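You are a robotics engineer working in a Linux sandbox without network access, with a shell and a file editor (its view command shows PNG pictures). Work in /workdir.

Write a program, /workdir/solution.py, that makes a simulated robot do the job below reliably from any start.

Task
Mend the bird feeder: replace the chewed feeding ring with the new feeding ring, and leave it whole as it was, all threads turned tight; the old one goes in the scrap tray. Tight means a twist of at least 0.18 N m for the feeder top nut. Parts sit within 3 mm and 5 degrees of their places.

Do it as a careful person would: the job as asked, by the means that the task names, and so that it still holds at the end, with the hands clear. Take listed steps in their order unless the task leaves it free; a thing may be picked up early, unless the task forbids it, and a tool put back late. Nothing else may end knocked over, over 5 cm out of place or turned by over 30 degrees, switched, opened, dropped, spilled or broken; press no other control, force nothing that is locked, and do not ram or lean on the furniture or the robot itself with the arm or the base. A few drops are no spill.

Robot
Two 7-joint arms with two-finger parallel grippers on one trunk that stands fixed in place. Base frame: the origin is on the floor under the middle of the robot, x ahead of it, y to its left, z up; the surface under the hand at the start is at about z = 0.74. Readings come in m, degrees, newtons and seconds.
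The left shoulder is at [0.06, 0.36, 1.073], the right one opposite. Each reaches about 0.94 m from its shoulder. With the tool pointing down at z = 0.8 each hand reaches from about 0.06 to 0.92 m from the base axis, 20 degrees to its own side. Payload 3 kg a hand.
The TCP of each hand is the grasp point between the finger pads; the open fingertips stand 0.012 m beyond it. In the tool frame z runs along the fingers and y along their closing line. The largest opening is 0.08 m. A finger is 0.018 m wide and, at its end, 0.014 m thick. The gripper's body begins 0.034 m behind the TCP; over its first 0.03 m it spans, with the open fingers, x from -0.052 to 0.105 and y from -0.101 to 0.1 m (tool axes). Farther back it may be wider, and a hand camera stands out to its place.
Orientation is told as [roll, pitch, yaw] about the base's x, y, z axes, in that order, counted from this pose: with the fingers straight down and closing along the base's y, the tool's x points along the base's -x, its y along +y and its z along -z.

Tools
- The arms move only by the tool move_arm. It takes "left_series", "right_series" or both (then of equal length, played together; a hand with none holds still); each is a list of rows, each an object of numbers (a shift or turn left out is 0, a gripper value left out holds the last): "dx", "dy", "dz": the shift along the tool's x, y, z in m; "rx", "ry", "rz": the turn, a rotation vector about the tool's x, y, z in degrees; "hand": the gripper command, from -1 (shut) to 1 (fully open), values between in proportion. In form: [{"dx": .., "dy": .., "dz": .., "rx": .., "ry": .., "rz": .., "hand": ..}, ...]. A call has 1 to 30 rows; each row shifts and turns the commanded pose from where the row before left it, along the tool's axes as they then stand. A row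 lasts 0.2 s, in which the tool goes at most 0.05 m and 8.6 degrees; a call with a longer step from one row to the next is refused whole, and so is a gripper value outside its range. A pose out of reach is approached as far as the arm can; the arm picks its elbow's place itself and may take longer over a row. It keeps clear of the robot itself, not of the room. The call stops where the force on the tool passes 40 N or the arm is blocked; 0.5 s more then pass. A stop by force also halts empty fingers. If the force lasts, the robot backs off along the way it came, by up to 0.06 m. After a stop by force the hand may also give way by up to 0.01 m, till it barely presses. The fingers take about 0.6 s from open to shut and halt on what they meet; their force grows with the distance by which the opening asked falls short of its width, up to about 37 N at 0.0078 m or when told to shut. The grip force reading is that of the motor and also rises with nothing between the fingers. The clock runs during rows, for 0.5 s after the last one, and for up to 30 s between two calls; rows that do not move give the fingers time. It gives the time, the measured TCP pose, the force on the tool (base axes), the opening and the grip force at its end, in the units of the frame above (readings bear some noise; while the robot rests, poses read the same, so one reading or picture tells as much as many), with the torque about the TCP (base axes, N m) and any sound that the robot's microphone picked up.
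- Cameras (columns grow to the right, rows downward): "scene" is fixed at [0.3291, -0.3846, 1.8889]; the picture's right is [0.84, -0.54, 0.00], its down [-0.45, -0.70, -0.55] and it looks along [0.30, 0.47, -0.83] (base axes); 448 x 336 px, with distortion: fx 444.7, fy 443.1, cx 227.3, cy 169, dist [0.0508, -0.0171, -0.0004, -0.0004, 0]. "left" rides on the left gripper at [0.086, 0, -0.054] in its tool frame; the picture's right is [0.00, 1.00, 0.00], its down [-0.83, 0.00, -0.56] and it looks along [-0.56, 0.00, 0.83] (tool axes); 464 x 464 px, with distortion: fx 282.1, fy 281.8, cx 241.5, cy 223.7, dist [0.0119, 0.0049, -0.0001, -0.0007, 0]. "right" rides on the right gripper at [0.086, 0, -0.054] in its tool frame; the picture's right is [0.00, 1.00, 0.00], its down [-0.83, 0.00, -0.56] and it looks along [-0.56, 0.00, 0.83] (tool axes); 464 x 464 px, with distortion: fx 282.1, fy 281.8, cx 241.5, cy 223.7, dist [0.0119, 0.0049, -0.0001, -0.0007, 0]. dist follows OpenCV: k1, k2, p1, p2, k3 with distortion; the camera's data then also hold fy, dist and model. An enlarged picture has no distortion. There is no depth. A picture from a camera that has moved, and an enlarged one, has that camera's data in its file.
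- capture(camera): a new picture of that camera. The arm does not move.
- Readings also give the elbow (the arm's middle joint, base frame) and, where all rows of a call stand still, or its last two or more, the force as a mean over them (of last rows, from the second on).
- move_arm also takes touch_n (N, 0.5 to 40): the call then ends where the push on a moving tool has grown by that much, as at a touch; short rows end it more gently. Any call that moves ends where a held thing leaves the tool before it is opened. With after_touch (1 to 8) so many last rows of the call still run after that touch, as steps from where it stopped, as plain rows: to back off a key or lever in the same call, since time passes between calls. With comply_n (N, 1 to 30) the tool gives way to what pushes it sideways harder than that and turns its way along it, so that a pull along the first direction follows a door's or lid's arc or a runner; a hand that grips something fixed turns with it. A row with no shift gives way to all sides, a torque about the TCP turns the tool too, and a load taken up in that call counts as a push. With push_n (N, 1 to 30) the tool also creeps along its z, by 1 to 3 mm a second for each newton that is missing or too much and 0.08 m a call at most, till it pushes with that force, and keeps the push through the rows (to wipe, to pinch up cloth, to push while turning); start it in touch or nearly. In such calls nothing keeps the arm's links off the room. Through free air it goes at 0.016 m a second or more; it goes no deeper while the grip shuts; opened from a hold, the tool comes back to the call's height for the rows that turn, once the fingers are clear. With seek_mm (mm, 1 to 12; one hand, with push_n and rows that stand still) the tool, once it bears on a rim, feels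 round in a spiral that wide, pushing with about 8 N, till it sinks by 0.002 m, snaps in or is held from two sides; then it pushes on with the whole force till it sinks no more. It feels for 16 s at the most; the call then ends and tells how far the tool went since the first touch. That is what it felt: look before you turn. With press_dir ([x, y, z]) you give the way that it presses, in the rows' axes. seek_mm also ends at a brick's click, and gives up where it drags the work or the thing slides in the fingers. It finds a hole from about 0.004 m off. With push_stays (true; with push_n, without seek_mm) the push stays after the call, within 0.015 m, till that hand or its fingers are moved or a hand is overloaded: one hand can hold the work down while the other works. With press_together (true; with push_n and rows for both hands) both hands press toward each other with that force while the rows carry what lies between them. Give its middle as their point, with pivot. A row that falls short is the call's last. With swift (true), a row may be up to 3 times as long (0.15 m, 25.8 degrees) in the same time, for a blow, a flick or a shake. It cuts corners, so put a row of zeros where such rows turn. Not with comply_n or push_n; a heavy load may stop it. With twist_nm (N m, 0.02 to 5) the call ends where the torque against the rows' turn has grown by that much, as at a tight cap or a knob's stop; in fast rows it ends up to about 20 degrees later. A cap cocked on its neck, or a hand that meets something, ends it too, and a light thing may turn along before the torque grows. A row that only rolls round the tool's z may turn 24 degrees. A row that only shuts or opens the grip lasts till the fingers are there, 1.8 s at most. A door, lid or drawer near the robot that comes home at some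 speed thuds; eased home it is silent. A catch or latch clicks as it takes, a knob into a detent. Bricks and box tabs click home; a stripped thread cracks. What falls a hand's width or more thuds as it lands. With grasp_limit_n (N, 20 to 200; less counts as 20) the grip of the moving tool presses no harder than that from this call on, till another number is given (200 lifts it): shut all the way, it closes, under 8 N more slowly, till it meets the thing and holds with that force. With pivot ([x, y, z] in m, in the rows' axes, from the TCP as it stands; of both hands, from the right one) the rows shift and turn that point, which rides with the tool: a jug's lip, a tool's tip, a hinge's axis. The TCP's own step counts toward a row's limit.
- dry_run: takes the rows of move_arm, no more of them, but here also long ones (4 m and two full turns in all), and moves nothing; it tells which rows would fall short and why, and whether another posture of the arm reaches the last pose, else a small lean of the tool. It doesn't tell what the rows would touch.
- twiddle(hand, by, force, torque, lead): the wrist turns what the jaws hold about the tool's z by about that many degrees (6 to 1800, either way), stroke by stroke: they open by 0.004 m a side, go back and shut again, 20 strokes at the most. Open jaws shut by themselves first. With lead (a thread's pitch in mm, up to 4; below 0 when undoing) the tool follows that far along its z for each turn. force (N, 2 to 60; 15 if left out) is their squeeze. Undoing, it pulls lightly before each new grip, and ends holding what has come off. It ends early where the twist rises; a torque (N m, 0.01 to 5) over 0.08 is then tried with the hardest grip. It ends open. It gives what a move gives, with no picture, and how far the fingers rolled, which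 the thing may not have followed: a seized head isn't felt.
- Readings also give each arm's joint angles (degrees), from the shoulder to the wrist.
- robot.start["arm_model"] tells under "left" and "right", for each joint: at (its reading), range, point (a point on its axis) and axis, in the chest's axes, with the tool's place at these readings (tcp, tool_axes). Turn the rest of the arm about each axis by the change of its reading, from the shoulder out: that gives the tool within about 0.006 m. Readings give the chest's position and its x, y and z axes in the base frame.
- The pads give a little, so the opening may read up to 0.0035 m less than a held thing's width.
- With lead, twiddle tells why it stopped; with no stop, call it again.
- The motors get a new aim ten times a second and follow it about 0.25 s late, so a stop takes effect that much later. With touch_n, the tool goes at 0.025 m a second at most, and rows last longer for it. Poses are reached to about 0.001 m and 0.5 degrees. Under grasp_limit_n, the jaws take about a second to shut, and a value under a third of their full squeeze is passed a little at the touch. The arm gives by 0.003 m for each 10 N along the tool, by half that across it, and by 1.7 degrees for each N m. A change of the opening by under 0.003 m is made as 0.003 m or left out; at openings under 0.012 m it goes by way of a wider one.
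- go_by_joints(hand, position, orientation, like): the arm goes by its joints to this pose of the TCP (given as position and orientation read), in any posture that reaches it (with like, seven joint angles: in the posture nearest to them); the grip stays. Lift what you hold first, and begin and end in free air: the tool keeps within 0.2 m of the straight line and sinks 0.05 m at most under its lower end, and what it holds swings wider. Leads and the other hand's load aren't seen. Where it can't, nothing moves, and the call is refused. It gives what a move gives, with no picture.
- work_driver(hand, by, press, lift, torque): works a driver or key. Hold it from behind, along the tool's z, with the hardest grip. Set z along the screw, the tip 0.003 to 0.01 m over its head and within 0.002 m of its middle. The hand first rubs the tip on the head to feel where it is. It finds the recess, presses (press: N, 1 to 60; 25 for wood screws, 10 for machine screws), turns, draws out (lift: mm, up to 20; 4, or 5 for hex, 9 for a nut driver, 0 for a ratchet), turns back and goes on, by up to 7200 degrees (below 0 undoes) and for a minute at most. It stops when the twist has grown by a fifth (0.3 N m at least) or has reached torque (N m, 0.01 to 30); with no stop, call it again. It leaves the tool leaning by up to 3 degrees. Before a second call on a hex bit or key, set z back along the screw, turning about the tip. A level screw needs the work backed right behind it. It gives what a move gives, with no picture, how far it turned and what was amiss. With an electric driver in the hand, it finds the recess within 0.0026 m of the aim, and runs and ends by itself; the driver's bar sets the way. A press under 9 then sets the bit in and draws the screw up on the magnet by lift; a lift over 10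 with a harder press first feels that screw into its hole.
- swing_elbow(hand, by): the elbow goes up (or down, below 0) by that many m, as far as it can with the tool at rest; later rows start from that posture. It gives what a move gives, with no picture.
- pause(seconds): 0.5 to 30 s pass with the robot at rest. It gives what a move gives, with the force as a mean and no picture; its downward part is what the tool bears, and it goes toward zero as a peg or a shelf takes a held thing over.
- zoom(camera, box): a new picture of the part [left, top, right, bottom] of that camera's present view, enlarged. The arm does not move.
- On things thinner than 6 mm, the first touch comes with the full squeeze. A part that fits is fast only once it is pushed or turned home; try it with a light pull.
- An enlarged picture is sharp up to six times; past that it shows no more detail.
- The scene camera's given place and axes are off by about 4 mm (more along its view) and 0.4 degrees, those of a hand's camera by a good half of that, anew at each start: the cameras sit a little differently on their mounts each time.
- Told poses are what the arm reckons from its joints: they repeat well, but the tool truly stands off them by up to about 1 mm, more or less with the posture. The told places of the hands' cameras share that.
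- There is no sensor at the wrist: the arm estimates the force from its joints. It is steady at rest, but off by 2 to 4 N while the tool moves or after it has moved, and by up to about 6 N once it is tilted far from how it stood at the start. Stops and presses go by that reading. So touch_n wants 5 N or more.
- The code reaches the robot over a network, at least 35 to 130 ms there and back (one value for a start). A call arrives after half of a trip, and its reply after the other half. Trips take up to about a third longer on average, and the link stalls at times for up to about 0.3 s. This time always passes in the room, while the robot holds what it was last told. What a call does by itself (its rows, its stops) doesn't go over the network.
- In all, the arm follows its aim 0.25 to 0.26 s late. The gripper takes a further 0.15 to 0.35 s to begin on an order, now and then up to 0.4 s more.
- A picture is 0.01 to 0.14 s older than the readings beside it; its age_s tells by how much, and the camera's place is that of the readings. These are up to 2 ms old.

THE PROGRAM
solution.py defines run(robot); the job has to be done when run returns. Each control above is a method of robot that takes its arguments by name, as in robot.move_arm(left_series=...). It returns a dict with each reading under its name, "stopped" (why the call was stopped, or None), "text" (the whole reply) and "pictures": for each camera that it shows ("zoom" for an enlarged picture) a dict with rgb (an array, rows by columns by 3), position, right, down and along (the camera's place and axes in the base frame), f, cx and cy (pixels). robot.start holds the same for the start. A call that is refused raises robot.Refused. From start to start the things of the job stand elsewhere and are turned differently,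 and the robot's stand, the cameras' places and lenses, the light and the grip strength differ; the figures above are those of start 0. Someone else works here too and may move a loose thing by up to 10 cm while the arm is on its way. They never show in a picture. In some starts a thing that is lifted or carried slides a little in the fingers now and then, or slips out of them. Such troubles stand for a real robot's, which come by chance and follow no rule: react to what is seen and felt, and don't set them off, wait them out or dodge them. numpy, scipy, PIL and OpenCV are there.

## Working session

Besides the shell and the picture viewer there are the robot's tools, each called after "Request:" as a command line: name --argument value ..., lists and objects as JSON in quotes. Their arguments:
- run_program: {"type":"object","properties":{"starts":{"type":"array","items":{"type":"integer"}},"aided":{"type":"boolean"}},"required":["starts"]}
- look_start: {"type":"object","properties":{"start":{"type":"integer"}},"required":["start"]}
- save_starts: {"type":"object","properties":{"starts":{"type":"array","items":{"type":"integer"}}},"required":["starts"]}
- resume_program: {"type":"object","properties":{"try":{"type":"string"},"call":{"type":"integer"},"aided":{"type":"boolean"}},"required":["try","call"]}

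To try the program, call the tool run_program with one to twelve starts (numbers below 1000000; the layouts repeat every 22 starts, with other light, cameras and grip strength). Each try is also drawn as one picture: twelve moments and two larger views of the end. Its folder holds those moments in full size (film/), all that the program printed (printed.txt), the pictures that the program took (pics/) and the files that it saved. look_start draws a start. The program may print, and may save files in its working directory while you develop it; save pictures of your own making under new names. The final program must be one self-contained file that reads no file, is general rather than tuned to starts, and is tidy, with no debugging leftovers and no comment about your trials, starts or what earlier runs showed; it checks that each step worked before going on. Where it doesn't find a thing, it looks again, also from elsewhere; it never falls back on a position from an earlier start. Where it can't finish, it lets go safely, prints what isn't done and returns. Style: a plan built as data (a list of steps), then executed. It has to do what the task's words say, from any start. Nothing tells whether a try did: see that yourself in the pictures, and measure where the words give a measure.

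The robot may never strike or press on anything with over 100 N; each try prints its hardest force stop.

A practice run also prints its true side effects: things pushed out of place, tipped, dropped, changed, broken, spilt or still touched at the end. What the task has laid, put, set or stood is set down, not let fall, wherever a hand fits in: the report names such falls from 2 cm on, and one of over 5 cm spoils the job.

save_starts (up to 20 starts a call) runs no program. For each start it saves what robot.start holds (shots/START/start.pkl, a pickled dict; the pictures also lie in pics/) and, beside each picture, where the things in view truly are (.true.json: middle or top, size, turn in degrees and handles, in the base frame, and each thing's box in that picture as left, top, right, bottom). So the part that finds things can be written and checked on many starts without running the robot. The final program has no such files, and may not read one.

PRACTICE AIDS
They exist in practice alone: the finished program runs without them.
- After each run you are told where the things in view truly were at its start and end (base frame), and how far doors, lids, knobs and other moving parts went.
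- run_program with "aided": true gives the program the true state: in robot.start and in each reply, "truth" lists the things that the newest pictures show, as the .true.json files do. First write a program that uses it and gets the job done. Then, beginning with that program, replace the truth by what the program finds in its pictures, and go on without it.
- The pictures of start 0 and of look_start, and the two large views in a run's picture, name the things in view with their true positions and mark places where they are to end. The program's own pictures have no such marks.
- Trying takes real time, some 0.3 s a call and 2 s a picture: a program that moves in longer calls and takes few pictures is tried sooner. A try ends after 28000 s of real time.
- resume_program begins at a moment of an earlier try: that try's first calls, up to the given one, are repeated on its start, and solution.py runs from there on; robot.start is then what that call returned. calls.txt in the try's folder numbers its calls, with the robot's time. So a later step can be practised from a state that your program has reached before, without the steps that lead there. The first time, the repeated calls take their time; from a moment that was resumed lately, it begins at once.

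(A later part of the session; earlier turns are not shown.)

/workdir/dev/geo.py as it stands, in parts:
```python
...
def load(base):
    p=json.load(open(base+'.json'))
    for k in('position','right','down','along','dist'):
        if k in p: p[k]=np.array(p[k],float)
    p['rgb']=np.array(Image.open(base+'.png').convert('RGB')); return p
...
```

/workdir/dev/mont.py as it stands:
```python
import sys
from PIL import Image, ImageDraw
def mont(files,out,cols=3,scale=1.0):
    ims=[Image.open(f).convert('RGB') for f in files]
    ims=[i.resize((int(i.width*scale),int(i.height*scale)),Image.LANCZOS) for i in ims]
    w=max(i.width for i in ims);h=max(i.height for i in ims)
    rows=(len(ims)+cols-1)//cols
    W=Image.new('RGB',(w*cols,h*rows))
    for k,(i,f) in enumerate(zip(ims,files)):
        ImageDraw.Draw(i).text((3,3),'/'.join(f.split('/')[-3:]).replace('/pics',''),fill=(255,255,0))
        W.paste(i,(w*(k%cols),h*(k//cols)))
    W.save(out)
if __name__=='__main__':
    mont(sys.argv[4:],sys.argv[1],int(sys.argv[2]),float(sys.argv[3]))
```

Request:
run_program --starts '[5,9,14]' --aided true

```text
start 5: the program ran to its end; ended at 26 s after 21 calls; force stops 0; side effects: none; picture: runs/017_start5/film.png
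truly, at the start (base frame, m): bird feeder dish middle [0.591, 0.268, 0.823], turned -111.0 degrees; new feeding ring middle [0.586, 0.361, 0.766], turned -100.0 degrees; seed tube middle [0.591, 0.269, 0.818], turned -110.0 degrees; feeder roof middle [0.591, 0.268, 0.87], turned -110.0 degrees; feeder top nut middle [0.591, 0.266, 0.904], turned -111.0 degrees; chewed feeding ring middle [0.59, 0.27, 0.768], turned -110.0 degrees; feeder scrap top [0.65, -0.18, 0.744], turned -90.0 degrees; scrap tray middle [0.65, -0.18, 0.755], turned -90.0 degrees; bird feeder leaflet middle [0.862, 0.041, 0.873], turned -85.0 degrees
truly, at the end (base frame, m): bird feeder dish middle [0.591, 0.224, 0.823], turned -112.0 degrees; new feeding ring middle [0.588, 0.318, 0.767], turned -102.0 degrees; seed tube middle [0.591, 0.224, 0.818], turned -113.0 degrees; tube collar middle [0.591, 0.223, 0.861], turned -114.0 degrees; feeder roof middle [0.591, 0.223, 0.87], turned -115.0 degrees; chewed feeding ring middle [0.591, 0.226, 0.768], turned -113.0 degrees; feeder scrap top [0.65, -0.18, 0.744], turned -90.0 degrees; scrap tray middle [0.65, -0.18, 0.755], turned -90.0 degrees; bird feeder leaflet middle [0.862, 0.041, 0.873], turned -85.0 degrees
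look       ring [0.586, 0.361, 0.766] tilt 20 yaw -100.0 | dish [0.591, 0.268, 0.823] tilt 2 yaw -111.0 | dist 0.1092 ang 204 F [-1.6, 2.3, 1.1] T [-0.08, -0.26, 0.07] w 0.08 
at         ring [0.586, 0.361, 0.766] tilt 20 yaw -100.0 | dish [0.591, 0.268, 0.823] tilt 2 yaw -111.0 | dist 0.1092 ang 204 F [-1.4, 2.4, 0.2] T [-0.22, -0.32, 0.06] w 0.08 
grip       ring [0.586, 0.361, 0.766] tilt 20 yaw -100.0 | dish [0.591, 0.268, 0.823] tilt 2 yaw -111.0 | dist 0.1092 ang 204 F [-4.0, 2.5, 1.0] T [-0.02, -0.53, -0.39] w 0.0566 
lift       ring [0.586, 0.361, 0.768] tilt 19 yaw -100.0 | dish [0.592, 0.267, 0.824] tilt 2 yaw -111.0 | dist 0.1096 ang 205 F [0.6, -0.2, -7.8] T [0.0, -0.46, -0.17] w 0.0566 
rad 1      ring [0.588, 0.362, 0.77] tilt 19 yaw -100.0 | dish [0.594, 0.268, 0.825] tilt 3 yaw -112.0 | dist 0.1091 ang 206 F [1.3, 1.9, -6.7] T [0.09, -1.22, 0.17] w 0.0581 
rad -1     ring [0.585, 0.358, 0.766] tilt 20 yaw -100.0 | dish [0.59, 0.265, 0.823] tilt 2 yaw -111.0 | dist 0.1092 ang 204 F [-4.6, 4.7, 5.6] T [0.03, 0.03, -0.79] w 0.0566 
rad 1      ring [0.588, 0.354, 0.766] tilt 20 yaw -103.0 | dish [0.588, 0.261, 0.823] tilt 2 yaw -114.0 | dist 0.1091 ang 204 F [1.8, 2.8, -0.1] T [0.02, -0.69, 0.13] w 0.0577 
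rad -1     ring [0.586, 0.341, 0.77] tilt 20 yaw -102.0 | dish [0.589, 0.246, 0.825] tilt 3 yaw -112.0 | dist 0.1098 ang 204 F [-0.6, 4.2, -6.9] T [-0.08, -0.36, -0.13] w 0.0515 
stopped in row 5 (left hand): the held thing left the tool; the commanded pose is now the measured one
rad 1      ring [0.588, 0.318, 0.767] tilt 21 yaw -102.0 | dish [0.591, 0.224, 0.823] tilt 2 yaw -112.0 | dist 0.1095 ang 204 F [-0.5, 1.1, 0.8] T [0.07, -0.41, -0.02] w 0.0

start 9: the program ran to its end; ended at 17 s after 13 calls; force stops 0; side effects: none; picture: runs/017_start9/film.png
truly, at the start (base frame, m): bird feeder dish middle [0.707, 0.188, 0.822], turned -71.0 degrees; new feeding ring middle [0.687, 0.278, 0.766], turned -94.0 degrees; seed tube middle [0.707, 0.188, 0.817], turned -71.0 degrees; feeder roof middle [0.707, 0.187, 0.869], turned -71.0 degrees; feeder top nut middle [0.707, 0.187, 0.903], turned -71.0 degrees; chewed feeding ring middle [0.707, 0.188, 0.767], turned -71.0 degrees; feeder scrap top [0.75, -0.13, 0.744], turned -90.0 degrees; scrap tray middle [0.75, -0.13, 0.755], turned -90.0 degrees
truly, at the end (base frame, m): bird feeder dish middle [0.699, 0.152, 0.821], turned -57.0 degrees; new feeding ring middle [0.66, 0.237, 0.767], turned -85.0 degrees; seed tube middle [0.699, 0.151, 0.816], turned -56.0 degrees; tube collar middle [0.699, 0.151, 0.859], turned -55.0 degrees; feeder roof middle [0.699, 0.151, 0.868], turned -55.0 degrees; chewed feeding ring middle [0.699, 0.151, 0.766], turned -56.0 degrees; feeder scrap top [0.75, -0.13, 0.744], turned -90.0 degrees; scrap tray middle [0.75, -0.13, 0.755], turned -90.0 degrees; bird feeder leaflet middle [0.983, 0.211, 0.873], turned -76.0 degrees
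look       ring [0.658, 0.274, 0.766] tilt 20 yaw -88.0 | dish [0.693, 0.187, 0.821] tilt 0 yaw -61.0 | dist 0.1087 ang 173 F [-2.3, 1.9, -0.5] T [-0.31, -0.42, 0.07] w 0.0799 
at         ring [0.658, 0.274, 0.766] tilt 20 yaw -88.0 | dish [0.693, 0.187, 0.821] tilt 0 yaw -61.0 | dist 0.1087 ang 173 F [-1.5, 2.1, -0.6] T [-0.36, -0.19, -0.06] w 0.0799 
grip       ring [0.658, 0.274, 0.766] tilt 20 yaw -88.0 | dish [0.693, 0.187, 0.821] tilt 0 yaw -61.0 | dist 0.1087 ang 173 F [-0.8, 3.1, -0.1] T [-0.69, 0.04, -0.21] w 0.0562 
lift       ring [0.658, 0.274, 0.769] tilt 19 yaw -88.0 | dish [0.692, 0.185, 0.822] tilt 1 yaw -61.0 | dist 0.1090 ang 172 F [-2.0, 1.5, -4.7] T [-0.79, -0.46, -0.29] w 0.057 
stopped in row 3 (left hand): the held thing left the tool; the commanded pose is now the measured one
rad 1      ring [0.66, 0.237, 0.767] tilt 20 yaw -85.0 | dish [0.699, 0.152, 0.821] tilt 0 yaw -57.0 | dist 0.1080 ang 172 F [-0.9, 2.4, -1.2] T [-0.41, -0.28, -0.14] w 0.0

start 14: the program ran to its end; ended at 19 s after 13 calls; force stops 0; side effects: none; picture: runs/017_start14/film.png
truly, at the start (base frame, m): bird feeder dish middle [0.644, 0.381, 0.822], turned -80.0 degrees; new feeding ring middle [0.637, 0.473, 0.766], turned -71.0 degrees; seed tube middle [0.644, 0.38, 0.817], turned -79.0 degrees; feeder roof middle [0.644, 0.379, 0.869], turned -78.0 degrees; feeder top nut middle [0.644, 0.379, 0.903], turned -80.0 degrees; chewed feeding ring middle [0.644, 0.381, 0.768], turned -79.0 degrees; feeder scrap top [0.65, -0.08, 0.744], turned -90.0 degrees; scrap tray middle [0.65, -0.08, 0.755], turned -90.0 degrees
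truly, at the end (base frame, m): bird feeder dish middle [0.641, 0.336, 0.822], turned -78.0 degrees; new feeding ring middle [0.637, 0.43, 0.766], turned -75.0 degrees; seed tube middle [0.641, 0.336, 0.817], turned -77.0 degrees; tube collar middle [0.642, 0.335, 0.86], turned -76.0 degrees; feeder roof middle [0.642, 0.335, 0.869], turned -75.0 degrees; feeder top nut middle [0.642, 0.335, 0.903], turned -78.0 degrees; chewed feeding ring middle [0.641, 0.337, 0.767], turned -77.0 degrees; feeder scrap top [0.65, -0.08, 0.744], turned -90.0 degrees; bird feeder leaflet middle [0.937, 0.373, 0.873], turned -80.0 degrees; scrap tray middle [0.65, -0.08, 0.755], turned -90.0 degrees
look       ring [0.637, 0.473, 0.766] tilt 19 yaw -71.0 | dish [0.644, 0.381, 0.822] tilt 1 yaw -79.0 | dist 0.1079 ang 173 F [-1.8, -1.8, -1.3] T [0.12, 0.0, 0.14] w 0.08 
at         ring [0.637, 0.473, 0.766] tilt 19 yaw -71.0 | dish [0.644, 0.381, 0.822] tilt 1 yaw -79.0 | dist 0.1079 ang 173 F [-3.0, -2.3, -0.2] T [0.15, -0.08, 0.27] w 0.08 
grip       ring [0.638, 0.47, 0.766] tilt 19 yaw -75.0 | dish [0.643, 0.376, 0.823] tilt 1 yaw -80.0 | dist 0.1100 ang 173 F [-1.5, -3.1, -1.1] T [-0.17, -0.13, 0.38] w 0.0564 
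stopped in row 3 (left hand): the held thing left the tool; the commanded pose is now the measured one
lift       ring [0.638, 0.429, 0.766] tilt 19 yaw -75.0 | dish [0.643, 0.336, 0.822] tilt 1 yaw -79.0 | dist 0.1087 ang 172 F [-3.0, -1.8, -2.7] T [0.08, -0.22, 0.19] w 0.0 
rad 1      ring [0.638, 0.43, 0.766] tilt 19 yaw -75.0 | dish [0.642, 0.336, 0.822] tilt 1 yaw -78.0 | dist 0.1095 ang 170 F [-1.7, -3.4, -1.2] T [0.25, -0.1, -0.01] w 0.0
```

```bash
cd /workdir/runs; for s in 5 9 14; do echo == $s; cat 017_start$s/printed.txt; done
```

```text
== 5
look       ring [0.586, 0.361, 0.766] tilt 20 yaw -100.0 | dish [0.591, 0.268, 0.823] tilt 2 yaw -111.0 | dist 0.1092 ang 204 F [-1.6, 2.3, 1.1] T [-0.08, -0.26, 0.07] w 0.08 
at         ring [0.586, 0.361, 0.766] tilt 20 yaw -100.0 | dish [0.591, 0.268, 0.823] tilt 2 yaw -111.0 | dist 0.1092 ang 204 F [-1.4, 2.4, 0.2] T [-0.22, -0.32, 0.06] w 0.08 
grip       ring [0.586, 0.361, 0.766] tilt 20 yaw -100.0 | dish [0.591, 0.268, 0.823] tilt 2 yaw -111.0 | dist 0.1092 ang 204 F [-4.0, 2.5, 1.0] T [-0.02, -0.53, -0.39] w 0.0566 
lift       ring [0.586, 0.361, 0.768] tilt 19 yaw -100.0 | dish [0.592, 0.267, 0.824] tilt 2 yaw -111.0 | dist 0.1096 ang 205 F [0.6, -0.2, -7.8] T [0.0, -0.46, -0.17] w 0.0566 
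rad 1      ring [0.588, 0.362, 0.77] tilt 19 yaw -100.0 | dish [0.594, 0.268, 0.825] tilt 3 yaw -112.0 | dist 0.1091 ang 206 F [1.3, 1.9, -6.7] T [0.09, -1.22, 0.17] w 0.0581 
rad -1     ring [0.585, 0.358, 0.766] tilt 20 yaw -100.0 | dish [0.59, 0.265, 0.823] tilt 2 yaw -111.0 | dist 0.1092 ang 204 F [-4.6, 4.7, 5.6] T [0.03, 0.03, -0.79] w 0.0566 
rad 1      ring [0.588, 0.354, 0.766] tilt 20 yaw -103.0 | dish [0.588, 0.261, 0.823] tilt 2 yaw -114.0 | dist 0.1091 ang 204 F [1.8, 2.8, -0.1] T [0.02, -0.69, 0.13] w 0.0577 
rad -1     ring [0.586, 0.341, 0.77] tilt 20 yaw -102.0 | dish [0.589, 0.246, 0.825] tilt 3 yaw -112.0 | dist 0.1098 ang 204 F [-0.6, 4.2, -6.9] T [-0.08, -0.36, -0.13] w 0.0515 
stopped in row 5 (left hand): the held thing left the tool; the commanded pose is now the measured one
rad 1      ring [0.588, 0.318, 0.767] tilt 21 yaw -102.0 | dish [0.591, 0.224, 0.823] tilt 2 yaw -112.0 | dist 0.1095 ang 204 F [-0.5, 1.1, 0.8] T [0.07, -0.41, -0.02] w 0.0 
== 9
look       ring [0.658, 0.274, 0.766] tilt 20 yaw -88.0 | dish [0.693, 0.187, 0.821] tilt 0 yaw -61.0 | dist 0.1087 ang 173 F [-2.3, 1.9, -0.5] T [-0.31, -0.42, 0.07] w 0.0799 
at         ring [0.658, 0.274, 0.766] tilt 20 yaw -88.0 | dish [0.693, 0.187, 0.821] tilt 0 yaw -61.0 | dist 0.1087 ang 173 F [-1.5, 2.1, -0.6] T [-0.36, -0.19, -0.06] w 0.0799 
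grip       ring [0.658, 0.274, 0.766] tilt 20 yaw -88.0 | dish [0.693, 0.187, 0.821] tilt 0 yaw -61.0 | dist 0.1087 ang 173 F [-0.8, 3.1, -0.1] T [-0.69, 0.04, -0.21] w 0.0562 
lift       ring [0.658, 0.274, 0.769] tilt 19 yaw -88.0 | dish [0.692, 0.185, 0.822] tilt 1 yaw -61.0 | dist 0.1090 ang 172 F [-2.0, 1.5, -4.7] T [-0.79, -0.46, -0.29] w 0.057 
stopped in row 3 (left hand): the held thing left the tool; the commanded pose is now the measured one
rad 1      ring [0.66, 0.237, 0.767] tilt 20 yaw -85.0 | dish [0.699, 0.152, 0.821] tilt 0 yaw -57.0 | dist 0.1080 ang 172 F [-0.9, 2.4, -1.2] T [-0.41, -0.28, -0.14] w 0.0 
== 14
look       ring [0.637, 0.473, 0.766] tilt 19 yaw -71.0 | dish [0.644, 0.381, 0.822] tilt 1 yaw -79.0 | dist 0.1079 ang 173 F [-1.8, -1.8, -1.3] T [0.12, 0.0, 0.14] w 0.08 
at         ring [0.637, 0.473, 0.766] tilt 19 yaw -71.0 | dish [0.644, 0.381, 0.822] tilt 1 yaw -79.0 | dist 0.1079 ang 173 F [-3.0, -2.3, -0.2] T [0.15, -0.08, 0.27] w 0.08 
grip       ring [0.638, 0.47, 0.766] tilt 19 yaw -75.0 | dish [0.643, 0.376, 0.823] tilt 1 yaw -80.0 | dist 0.1100 ang 173 F [-1.5, -3.1, -1.1] T [-0.17, -0.13, 0.38] w 0.0564 
stopped in row 3 (left hand): the held thing left the tool; the commanded pose is now the measured one
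lift       ring [0.638, 0.429, 0.766] tilt 19 yaw -75.0 | dish [0.643, 0.336, 0.822] tilt 1 yaw -79.0 | dist 0.1087 ang 172 F [-3.0, -1.8, -2.7] T [0.08, -0.22, 0.19] w 0.0 
rad 1      ring [0.638, 0.43, 0.766] tilt 19 yaw -75.0 | dish [0.642, 0.336, 0.822] tilt 1 yaw -78.0 | dist 0.1095 ang 170 F [-1.7, -3.4, -1.2] T [0.25, -0.1, -0.01] w 0.0 
```

```bash
cd /workdir/runs; python ../dev/mont.py ../dev/m.png 4 1.0 $(ls 017_start5/pics/*.png | tail -n +4 | head -8) $(ls 017_start14/pics/*.png | tail -n +4 | head -4); ls 017_start5/film; cat 017_start14/calls.txt | cut -c1-250
```

```text
00_0s.png
01_0s.png
02_7s.png
03_7s.png
04_13s.png
05_13s.png
06_20s.png
07_20s.png
08_25s.png
09_25s.png
10_26s.png
11_26s.png
1 2.0 s move_arm
2 7.6 s pause
3 9.7 s move_arm
4 9.8 s capture
5 11.0 s move_arm
6 13.6 s move_arm
7 13.7 s capture
8 15.6 s move_arm
9 15.7 s capture
10 17.1 s move_arm
11 17.2 s capture
12 18.4 s move_arm
13 18.5 s capture
```

View /workdir/dev/m.png

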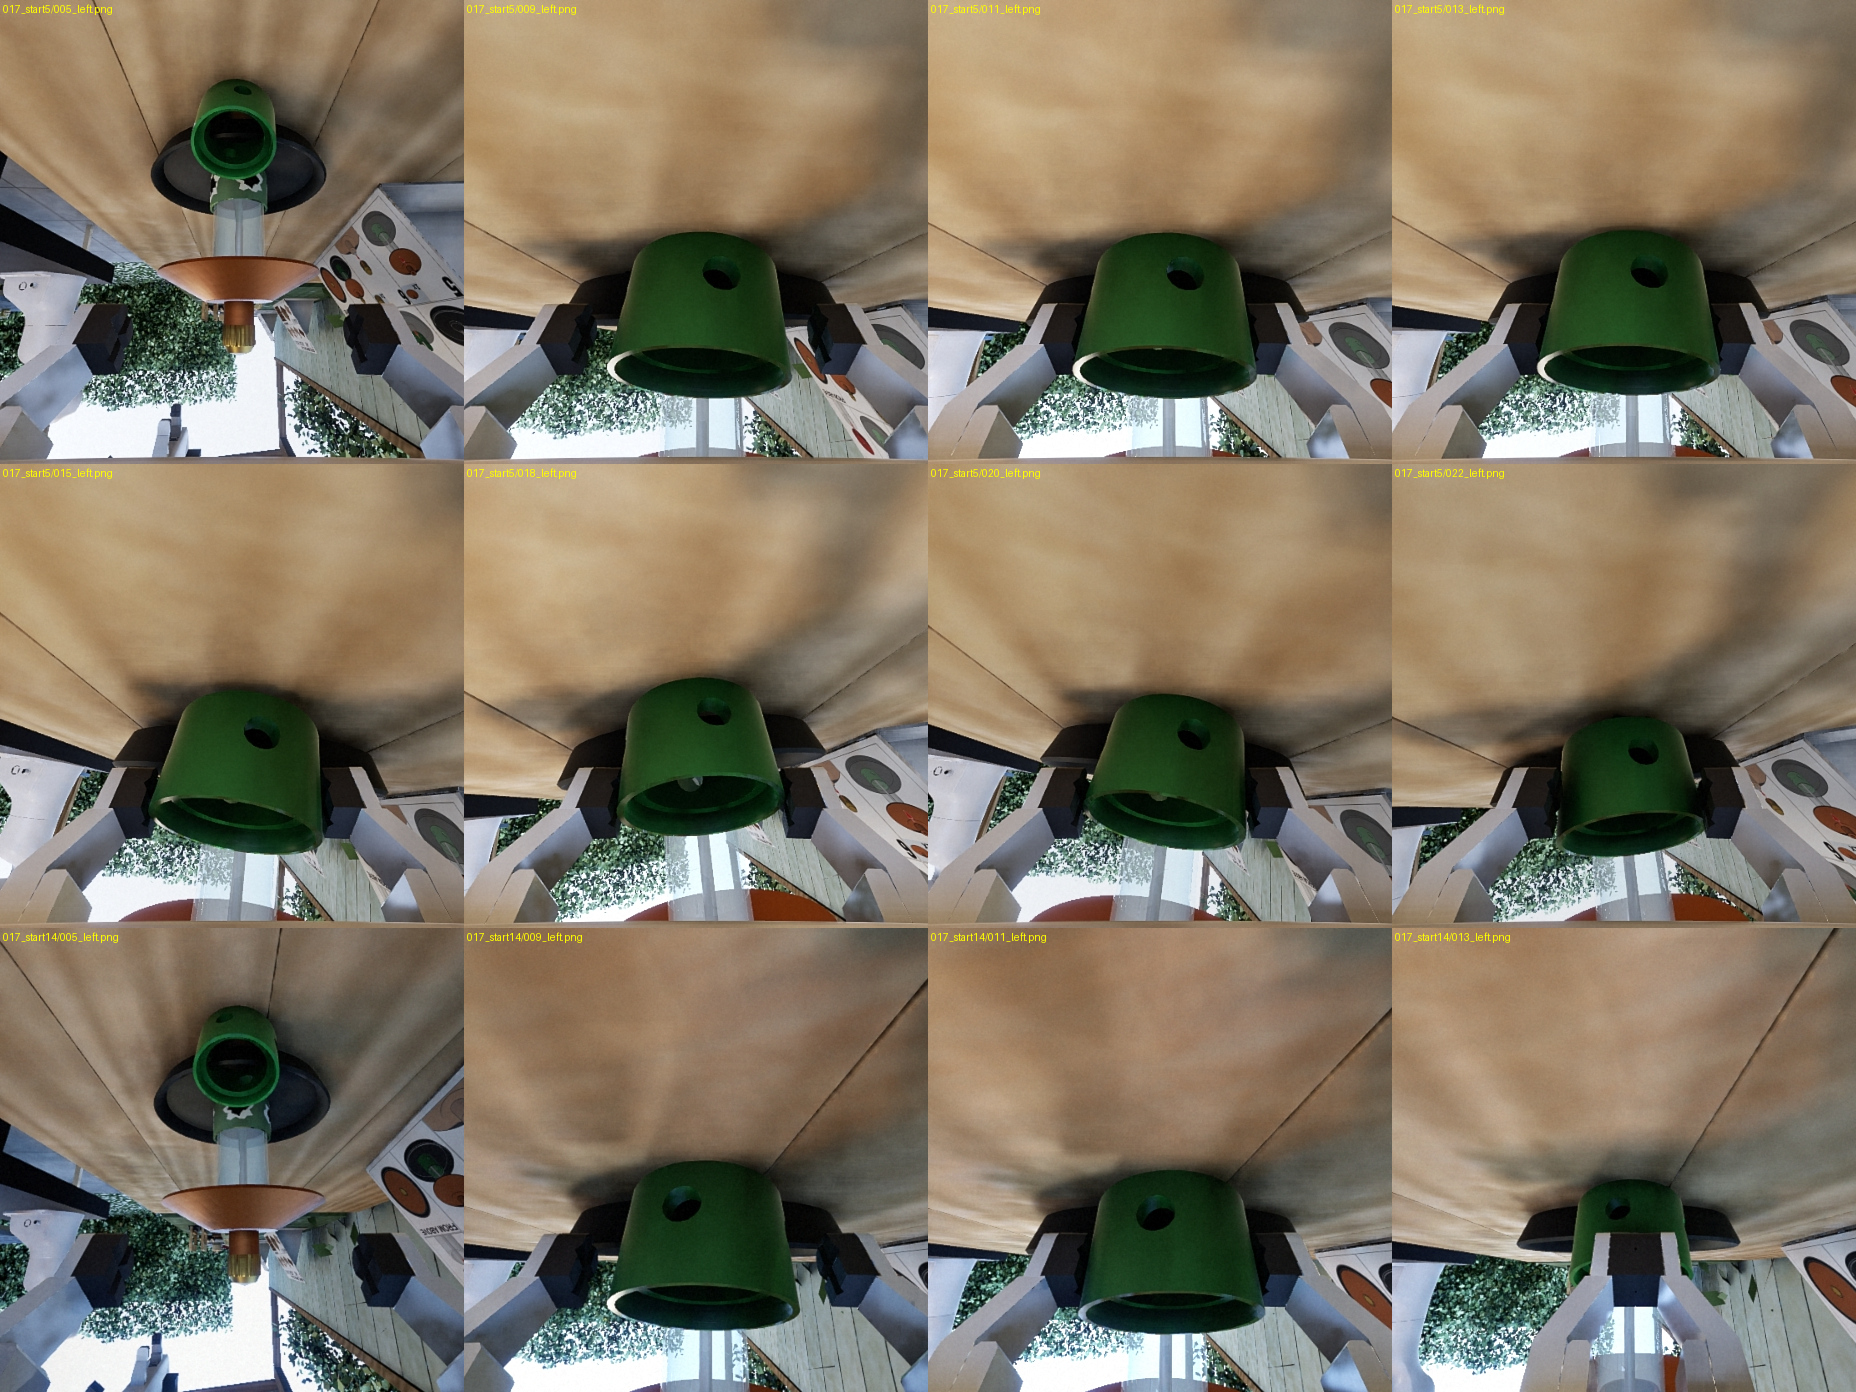

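View /workdir/runs/017_start5/film.png

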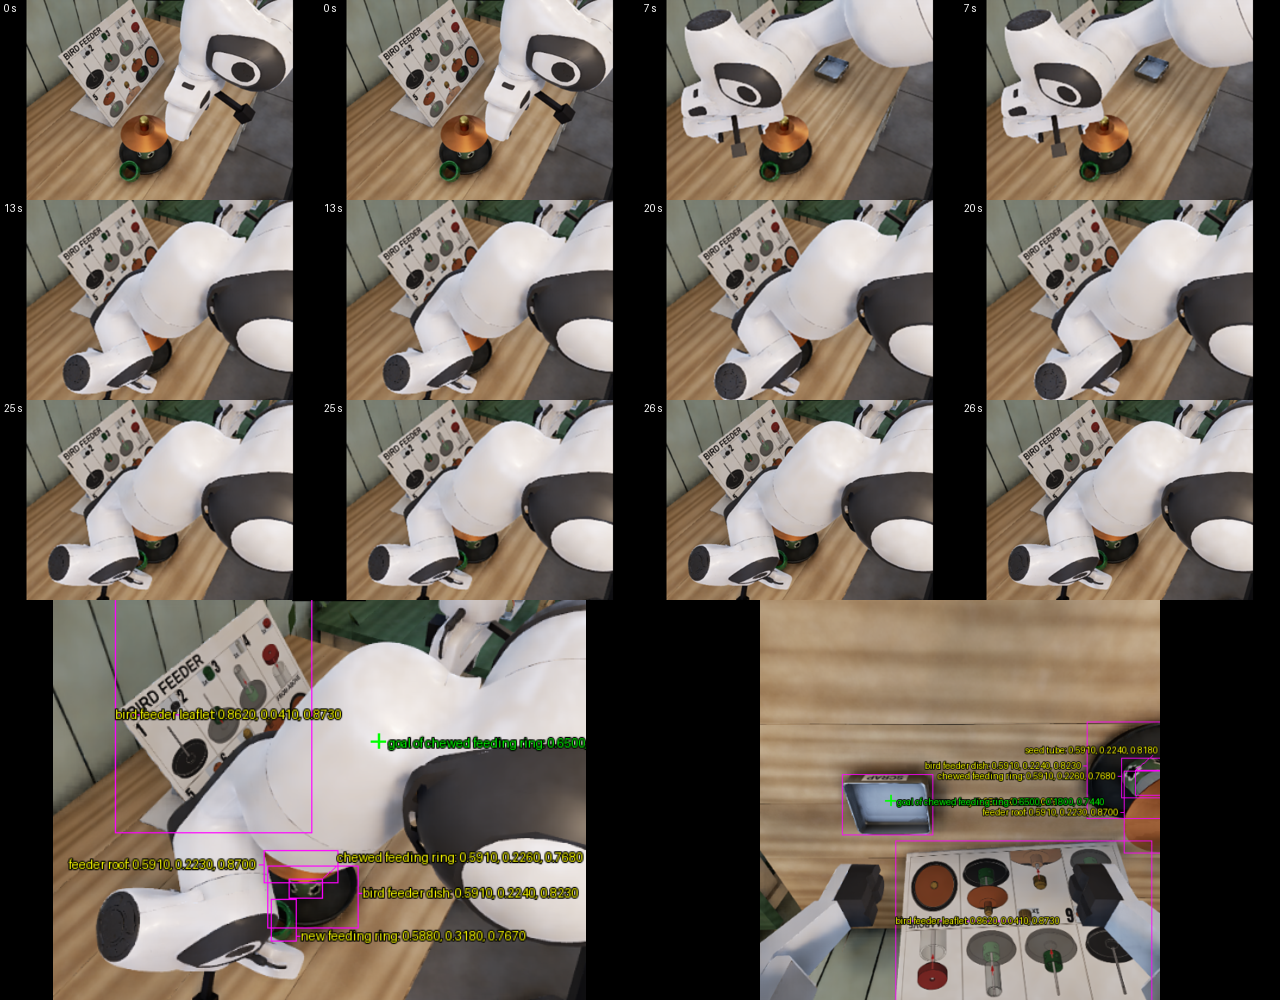

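```bash
cd /workdir; cat dev/e12.py; sed 's/\[0.166, 0.17, 0.161\]//; s/ q \[.*\]//' runs/015_start20/printed.txt | cut -c1-190 | head -90; python - <<'E'
import pickle
d=pickle.load(open('shots/0/start.pkl','rb'))
print(d.keys()); print(d['arm_model']['left']); print({k:(v if k!='rgb' else v.shape) for k,v in d['pictures']['left'].items()})
E
cat runs/009_start20/pics/082_zoom.json
```

```text
def run(robot):
    d=Dev(robot); h='left'
    c=np.array([0.661,0.0868,0]); Z=lambda z:np.array([0,0,z])
    def turn(deg,step=20,dz=0,**kw):
        n=int(np.ceil(abs(deg)/step))
        r=d.call(h,[dict(rz=deg/n,dz=dz/n) for i in range(n)],**kw)
        T=[r[h+'_wrist_torque'][2]]+[d.upd(robot.pause(seconds=0.5))[h+'_wrist_torque'][2] for i in range(3)]
        print('turn',deg,r[h+'_position'],r[h+'_orientation'],'F',r[h+'_contact_force'],'T',T,r[h+'_gripper_width'],[e for e in extra(r) if 'allow' not in e and 'so far' not in e]); return r
    def tr():
        d.cap(h); t=d.truth; print('    nut',t['feeder top nut']['yaw'],t['feeder top nut']['centre'],'dish',t['bird feeder dish']['yaw'],'roof',t['feeder roof']['yaw'])
    turn(170,push_n=5); tr()
    for i in range(2):
        d.grip(h,0.0); turn(-270,24)
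        d.go(h,[*c[:2],0.906],toolR(90))
        d.grip(h,-1)
        if i==0:
            turn(270,push_n=5); turn(0.1); continue
        turn(120,push_n=5)
        turn(30,push_n=15); tr()
        for k in range(12):
            r=turn(10,5)
            if k>4: tr()
    d.grip(h,0.0); d.go(h,c+Z(0.96),toolR(180)); d.go(h,c+Z(0.96),toolR(-90)); d.go(h,c+Z(0.96),toolR(0))
    for ax in ('dx','dy','dz'):
        for s in [0.0003]*4+[-0.0003]*4+[0,0]:
            r=d.call(h,[{ax:s}]); print('step',ax,s,r[h+'_position'],r[h+'_orientation'])
    for k in range(8):
        r=d.call(h,[{'dz':0.002}]*3); print('down',r[h+'_position'],r[h+'_orientation'])
        r=d.call(h,[{'dz':-0.002}]*3); print('up  ',r[h+'_position'],r[h+'_orientation'])
turn 170 [0.6606, 0.0864, 0.9057] [0.0, 0.0, 179.1] F [-3.5, 0.2, 4.8] T [0.09, 0.07, 0.05, 0.05] 0.0254 []
    nut 20.0 [0.661, 0.087, 0.904] dish -46.0 roof -45.0
grip t=511.1 left [0.6606, 0.0864, 0.9056] [0.0, 0.0, 179.0] F [-0.5, -0.5, 0.0] T [-0.12, -0.01, 0.05] w 0.0406 0.0 
turn -270 [0.6614, 0.0866, 0.9043] [0.1, 0.0, 90.0] F [0.3, 0.0, -1.0] T [-0.02, -0.05, -0.06, -0.05] 0.0406 []
go [0.661  0.0868 0.906 ] t=517.9 left [0.6611, 0.0874, 0.9052] [0.2, -0.1, 89.9] F [0.4, 0.5, -0.5] T [-0.15, -0.12, -0.01] w 0.0406 0.1 
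grip t=519.5 left [0.6611, 0.0874, 0.9052] [0.2, -0.1, 89.9] F [-0.9, 0.9, 0.1] T [-0.14, -0.16, -0.01] w 0.0254 41.4 
turn 270 [0.6604, 0.0865, 0.9043] [0.1, 0.3, 179.8] F [-5.3, -0.4, 4.9] T [-0.18, -0.17, -0.19, -0.16] 0.0254 []
turn 0.1 [0.6604, 0.0864, 0.9043] [0.2, 0.4, 179.8] F [-5.3, 0.1, 4.4] T [-0.18, -0.18, -0.19, -0.18] 0.0254 []
grip t=531.7 left [0.6605, 0.0865, 0.9043] [0.2, 0.4, 179.6] F [-0.6, -0.9, -1.1] T [0.04, -0.02, -0.16] w 0.0406 0.0 
turn -270 [0.661, 0.0872, 0.9012] [-0.1, 0.1, 90.2] F [-0.6, 0.1, -0.4] T [-0.04, -0.08, -0.08, -0.08] 0.0406 []
go [0.661  0.0868 0.906 ] t=538.6 left [0.6612, 0.0865, 0.9059] [0.0, 0.0, 90.2] F [-0.8, 0.3, -1.1] T [-0.2, -0.01, -0.07] w 0.0406 0.0 
grip t=539.7 left [0.6611, 0.0865, 0.9057] [0.0, 0.0, 90.2] F [-1.3, 0.5, -1.1] T [-0.17, 0.0, -0.12] w 0.0254 40.8 
turn 120 [0.6612, 0.0867, 0.9056] [0.0, 0.0, -30.0] F [-2.6, 1.8, 4.3] T [0.03, 0.01, 0.02, 0.01] 0.0254 []
turn 30 [0.6612, 0.0867, 0.9054] [0.1, -0.3, -60.1] F [-7.4, 4.7, 15.6] T [0.02, 0.01, 0.0, 0.01] 0.0254 []
    nut -39.0 [0.661, 0.087, 0.902] dish -46.0 roof -45.0
turn 10 [0.6613, 0.0866, 0.9053] [0.1, -0.3, -69.7] F [-7.9, 5.3, 15.6] T [-0.06, -0.08, -0.05, -0.05] 0.0254 []
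turn 10 [0.6614, 0.0866, 0.9052] [0.1, -0.3, -79.9] F [-6.3, 3.4, 14.5] T [0.08, 0.06, 0.08, 0.06] 0.0254 []
turn 10 [0.6614, 0.0866, 0.9052] [0.2, -0.3, -90.1] F [-4.6, 2.0, 12.2] T [-0.07, -0.06, -0.07, -0.11] 0.0254 []
turn 10 [0.6615, 0.0866, 0.9052] [0.2, -0.2, -99.8] F [-5.0, 2.8, 13.8] T [0.01, 0.02, 0.02, 0.0] 0.0254 []
turn 10 [0.6615, 0.0865, 0.9051] [0.2, -0.2, -110.0] F [-5.1, 0.8, 12.8] T [-0.06, -0.1, -0.12, -0.12] 0.0254 []
turn 10 [0.6616, 0.0865, 0.9051] [0.1, -0.2, -119.7] F [-2.0, 1.2, 12.9] T [-0.01, -0.02, -0.03, -0.04] 0.0254 []
    nut -98.0 [0.662, 0.087, 0.902] dish -46.0 roof -45.0
turn 10 [0.6616, 0.0864, 0.9048] [0.2, 0.0, -129.8] F [-4.1, 2.0, 13.8] T [0.0, -0.03, -0.04, -0.06] 0.0254 []
    nut -108.0 [0.662, 0.087, 0.902] dish -46.0 roof -45.0
turn 10 [0.6616, 0.0864, 0.9047] [0.2, 0.1, -139.5] F [-2.5, 1.1, 12.1] T [0.05, 0.01, -0.04, -0.07] 0.0254 []
    nut -118.0 [0.662, 0.087, 0.902] dish -46.0 roof -45.0
turn 10 [0.6616, 0.0864, 0.9047] [0.3, 0.5, -149.1] F [-1.1, 0.9, 13.1] T [0.32, 0.18, 0.04, 0.08] 0.0254 []
    nut -128.0 [0.662, 0.087, 0.902] dish -46.0 roof -45.0
turn 10 [0.6617, 0.0864, 0.9047] [0.2, 0.3, -158.9] F [-1.8, 0.8, 11.8] T [0.53, 0.48, 0.26, 0.3] 0.0254 []
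    nut -136.0 [0.662, 0.087, 0.902] dish -46.0 roof -45.0
turn 10 [0.6621, 0.0864, 0.9047] [0.2, 0.6, -169.0] F [-1.0, 1.6, 13.2] T [0.67, 0.54, 0.3, 0.64] 0.0257 []
    nut -142.0 [0.662, 0.087, 0.902] dish -46.0 roof -46.0
turn 10 [0.6629, 0.0863, 0.9044] [0.1, 0.6, -179.2] F [0.4, 1.7, 12.1] T [0.39, 0.36, 0.29, 0.28] 0.0265 []
    nut -142.0 [0.662, 0.087, 0.902] dish -46.0 roof -46.0
grip t=600.5 left [0.6629, 0.0863, 0.9044] [0.1, 0.6, -179.4] F [-0.5, 0.1, -0.4] T [-0.09, 0.11, -0.04] w 0.0398 0.1 
go [0.661  0.0868 0.96  ] t=601.5 left [0.6598, 0.0873, 0.9518] [0.0, -0.4, 179.5] F [-0.4, 1.9, -1.3] T [-0.22, -0.01, 0.02] w 0.0398 0.0 
go [0.661  0.0868 0.96  ] t=604.6 left [0.6609, 0.0863, 0.9601] [-0.1, 0.1, -89.8] F [-0.7, -0.1, -1.5] T [-0.04, -0.18, 0.04] w 0.0398 0.0 
go [0.661  0.0868 0.96  ] t=607.6 left [0.6606, 0.0865, 0.9603] [0.1, 0.3, 0.1] F [-1.0, 1.3, -0.6] T [-0.15, -0.26, -0.1] w 0.0398 0.1 
step dx 0.0003 [0.6606, 0.0866, 0.9604] [0.1, 0.3, -0.2]
step dx 0.0003 [0.6606, 0.0865, 0.9604] [0.1, 0.3, -0.2]
step dx 0.0003 [0.6597, 0.086, 0.9604] [0.1, 0.3, -0.2]
step dx 0.0003 [0.6598, 0.0861, 0.9605] [0.1, 0.3, -0.2]
step dx -0.0003 [0.6598, 0.0861, 0.9605] [0.1, 0.3, -0.2]
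step dx -0.0003 [0.6597, 0.0861, 0.9605] [0.1, 0.3, -0.2]
step dx -0.0003 [0.6607, 0.0866, 0.9605] [0.1, 0.3, -0.2]
step dx -0.0003 [0.6607, 0.0865, 0.9605] [0.1, 0.3, -0.2]
step dx 0 [0.6607, 0.0865, 0.9605] [0.1, 0.3, -0.2]
step dx 0 [0.6607, 0.0866, 0.9605] [0.1, 0.3, -0.2]
step dy 0.0003 [0.6607, 0.0865, 0.9605] [0.1, 0.3, -0.2]
step dy 0.0003 [0.6607, 0.0866, 0.9605] [0.1, 0.3, -0.2]
step dy 0.0003 [0.6611, 0.088, 0.9606] [0.1, 0.3, -0.2]
step dy 0.0003 [0.661, 0.0879, 0.9606] [0.1, 0.3, -0.2]
step dy -0.0003 [0.661, 0.0879, 0.9606] [0.1, 0.3, -0.2]
step dy -0.0003 [0.661, 0.0879, 0.9606] [0.1, 0.3, -0.2]
step dy -0.0003 [0.6608, 0.0864, 0.9604] [0.1, 0.3, -0.2]
step dy -0.0003 [0.6608, 0.0864, 0.9604] [0.1, 0.3, -0.2]
step dy 0 [0.6608, 0.0864, 0.9604] [0.1, 0.3, -0.2]
step dy 0 [0.6608, 0.0864, 0.9604] [0.1, 0.3, -0.2]
step dz 0.0003 [0.6608, 0.0864, 0.9604] [0.1, 0.3, -0.2]
step dz 0.0003 [0.6609, 0.0864, 0.9601] [0.1, 0.2, -0.2]
step dz 0.0003 [0.6606, 0.0866, 0.9594] [0.1, 0.3, -0.2]
step dz 0.0003 [0.6606, 0.0866, 0.9594] [0.1, 0.3, -0.2]
step dz -0.0003 [0.6606, 0.0866, 0.9594] [0.1, 0.3, -0.2]
step dz -0.0003 [0.6606, 0.0866, 0.9594] [0.1, 0.3, -0.2]
step dz -0.0003 [0.661, 0.0864, 0.9606] [0.1, 0.3, -0.2]
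step dz -0.0003 [0.6609, 0.0864, 0.9606] [0.1, 0.3, -0.2]
step dz 0 [0.6609, 0.0864, 0.9605] [0.1, 0.3, -0.2]
step dz 0 [0.6609, 0.0864, 0.9606] [0.1, 0.3, -0.2]
down [0.6608, 0.0863, 0.9545] [0.1, 0.3, -0.2]
up   [0.6607, 0.0865, 0.9606] [0.1, 0.3, -0.2]
down [0.6608, 0.0865, 0.9542] [0.1, 0.3, -0.2]
up   [0.6607, 0.0866, 0.9603] [0.1, 0.3, -0.2]
down [0.6607, 0.0863, 0.9543] [0.1, 0.3, -0.2]
up   [0.6605, 0.0863, 0.9608] [0.1, 0.2, -0.2]
down [0.6607, 0.0863, 0.9547] [0.1, 0.3, -0.2]
up   [0.6605, 0.0864, 0.9609] [0.1, 0.2, -0.2]
down [0.6608, 0.0863, 0.9547] [0.1, 0.3, -0.2]
up   [0.6605, 0.0865, 0.9604] [0.1, 0.3, -0.2]
down [0.6607, 0.0864, 0.9538] [0.1, 0.3, -0.2]
up   [0.6606, 0.0863, 0.9606] [0.1, 0.3, -0.2]
down [0.6604, 0.0863, 0.9544] [0.1, 0.3, -0.2]
up   [0.6607, 0.0864, 0.9607] [0.1, 0.2, -0.2]
down [0.6603, 0.0862, 0.9546] [0.1, 0.3, -0.2]
up   [0.6605, 0.0863, 0.9605] [0.1, 0.3, -0.2]
dict_keys(['stopped', 'text', 'clock', 'left_position', 'left_orientation', 'left_contact_force', 'left_wrist_torque', 'left_gripper_width', 'left_grip_force', 'left_joint angles', 'left_elbow', 'right_position', 'right_orientation', 'right_contact_force', 'right_wrist_torque', 'right_gripper_width', 'right_grip_force', 'right_joint angles', 'right_elbow', 'chest position', 'chest axes', 'pictures', 'arm_model'])
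{'at': [-7.27, -28.94, -0.03, 149.47, -0.04, 59.34, -7.24], 'range': [[-164.0, 164.0], [-99.0, 99.0], [-164.0, 164.0], [6.0, 174.0], [-164.0, 164.0], [-33.0, 179.0], [-209.0, 119.0]], 'point': [[0.06, 0.36, 0.0], [0.06, 0.36, 0.0], [-0.0917, 0.3407, 0.2765], [-0.0201, 0.3498, 0.3165], [0.3496, 0.3971, 0.1925], [0.3496, 0.3971, 0.1925], [0.4371, 0.4084, 0.0857]], 'axis': [[0.0, 0.0, -1.0], [-0.1265, 0.992, 0.0], [0.48, 0.0612, -0.8751], [-0.127, 0.9919, -0.0003], [-0.8544, -0.1093, 0.508], [-0.1267, 0.9919, 0.0003], [-0.0022, -0.0006, 1.0]], 'slides': [False, False, False, False, False, False, False], 'tcp': [0.4373, 0.4084, -0.0143], 'tool_axes': [[-1.0, -0.0007, -0.0022], [-0.0007, 1.0, 0.0006], [0.0022, 0.0006, -1.0]]}
{'position': array([0.3512, 0.4086, 1.1134]), 'right': array([-3.0e-04,  1.0e+00,  1.1e-03]), 'down': array([ 8.255e-01, -3.000e-04,  5.646e-01]), 'along': array([ 0.5646,  0.0011, -0.8255]), 'f': 282.1, 'cx': 241.5, 'cy': 223.7, 'fy': 281.8, 'dist': array([ 0.0119,  0.0049, -0.0001, -0.0007,  0.    ]), 'model': 'radial', 'age_s': 0.016, 'rgb': (464, 464, 3)}
{"position": [0.4336, -0.0003, 0.8751], "right": [0.0018, 1.0, -0.0005], "down": [0.8266, -0.0011, 0.5627], "along": [0.5627, -0.0014, -0.8266], "f": 878.3, "cx": 230.2, "cy": 226.3, "age_s": 0.044}
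```

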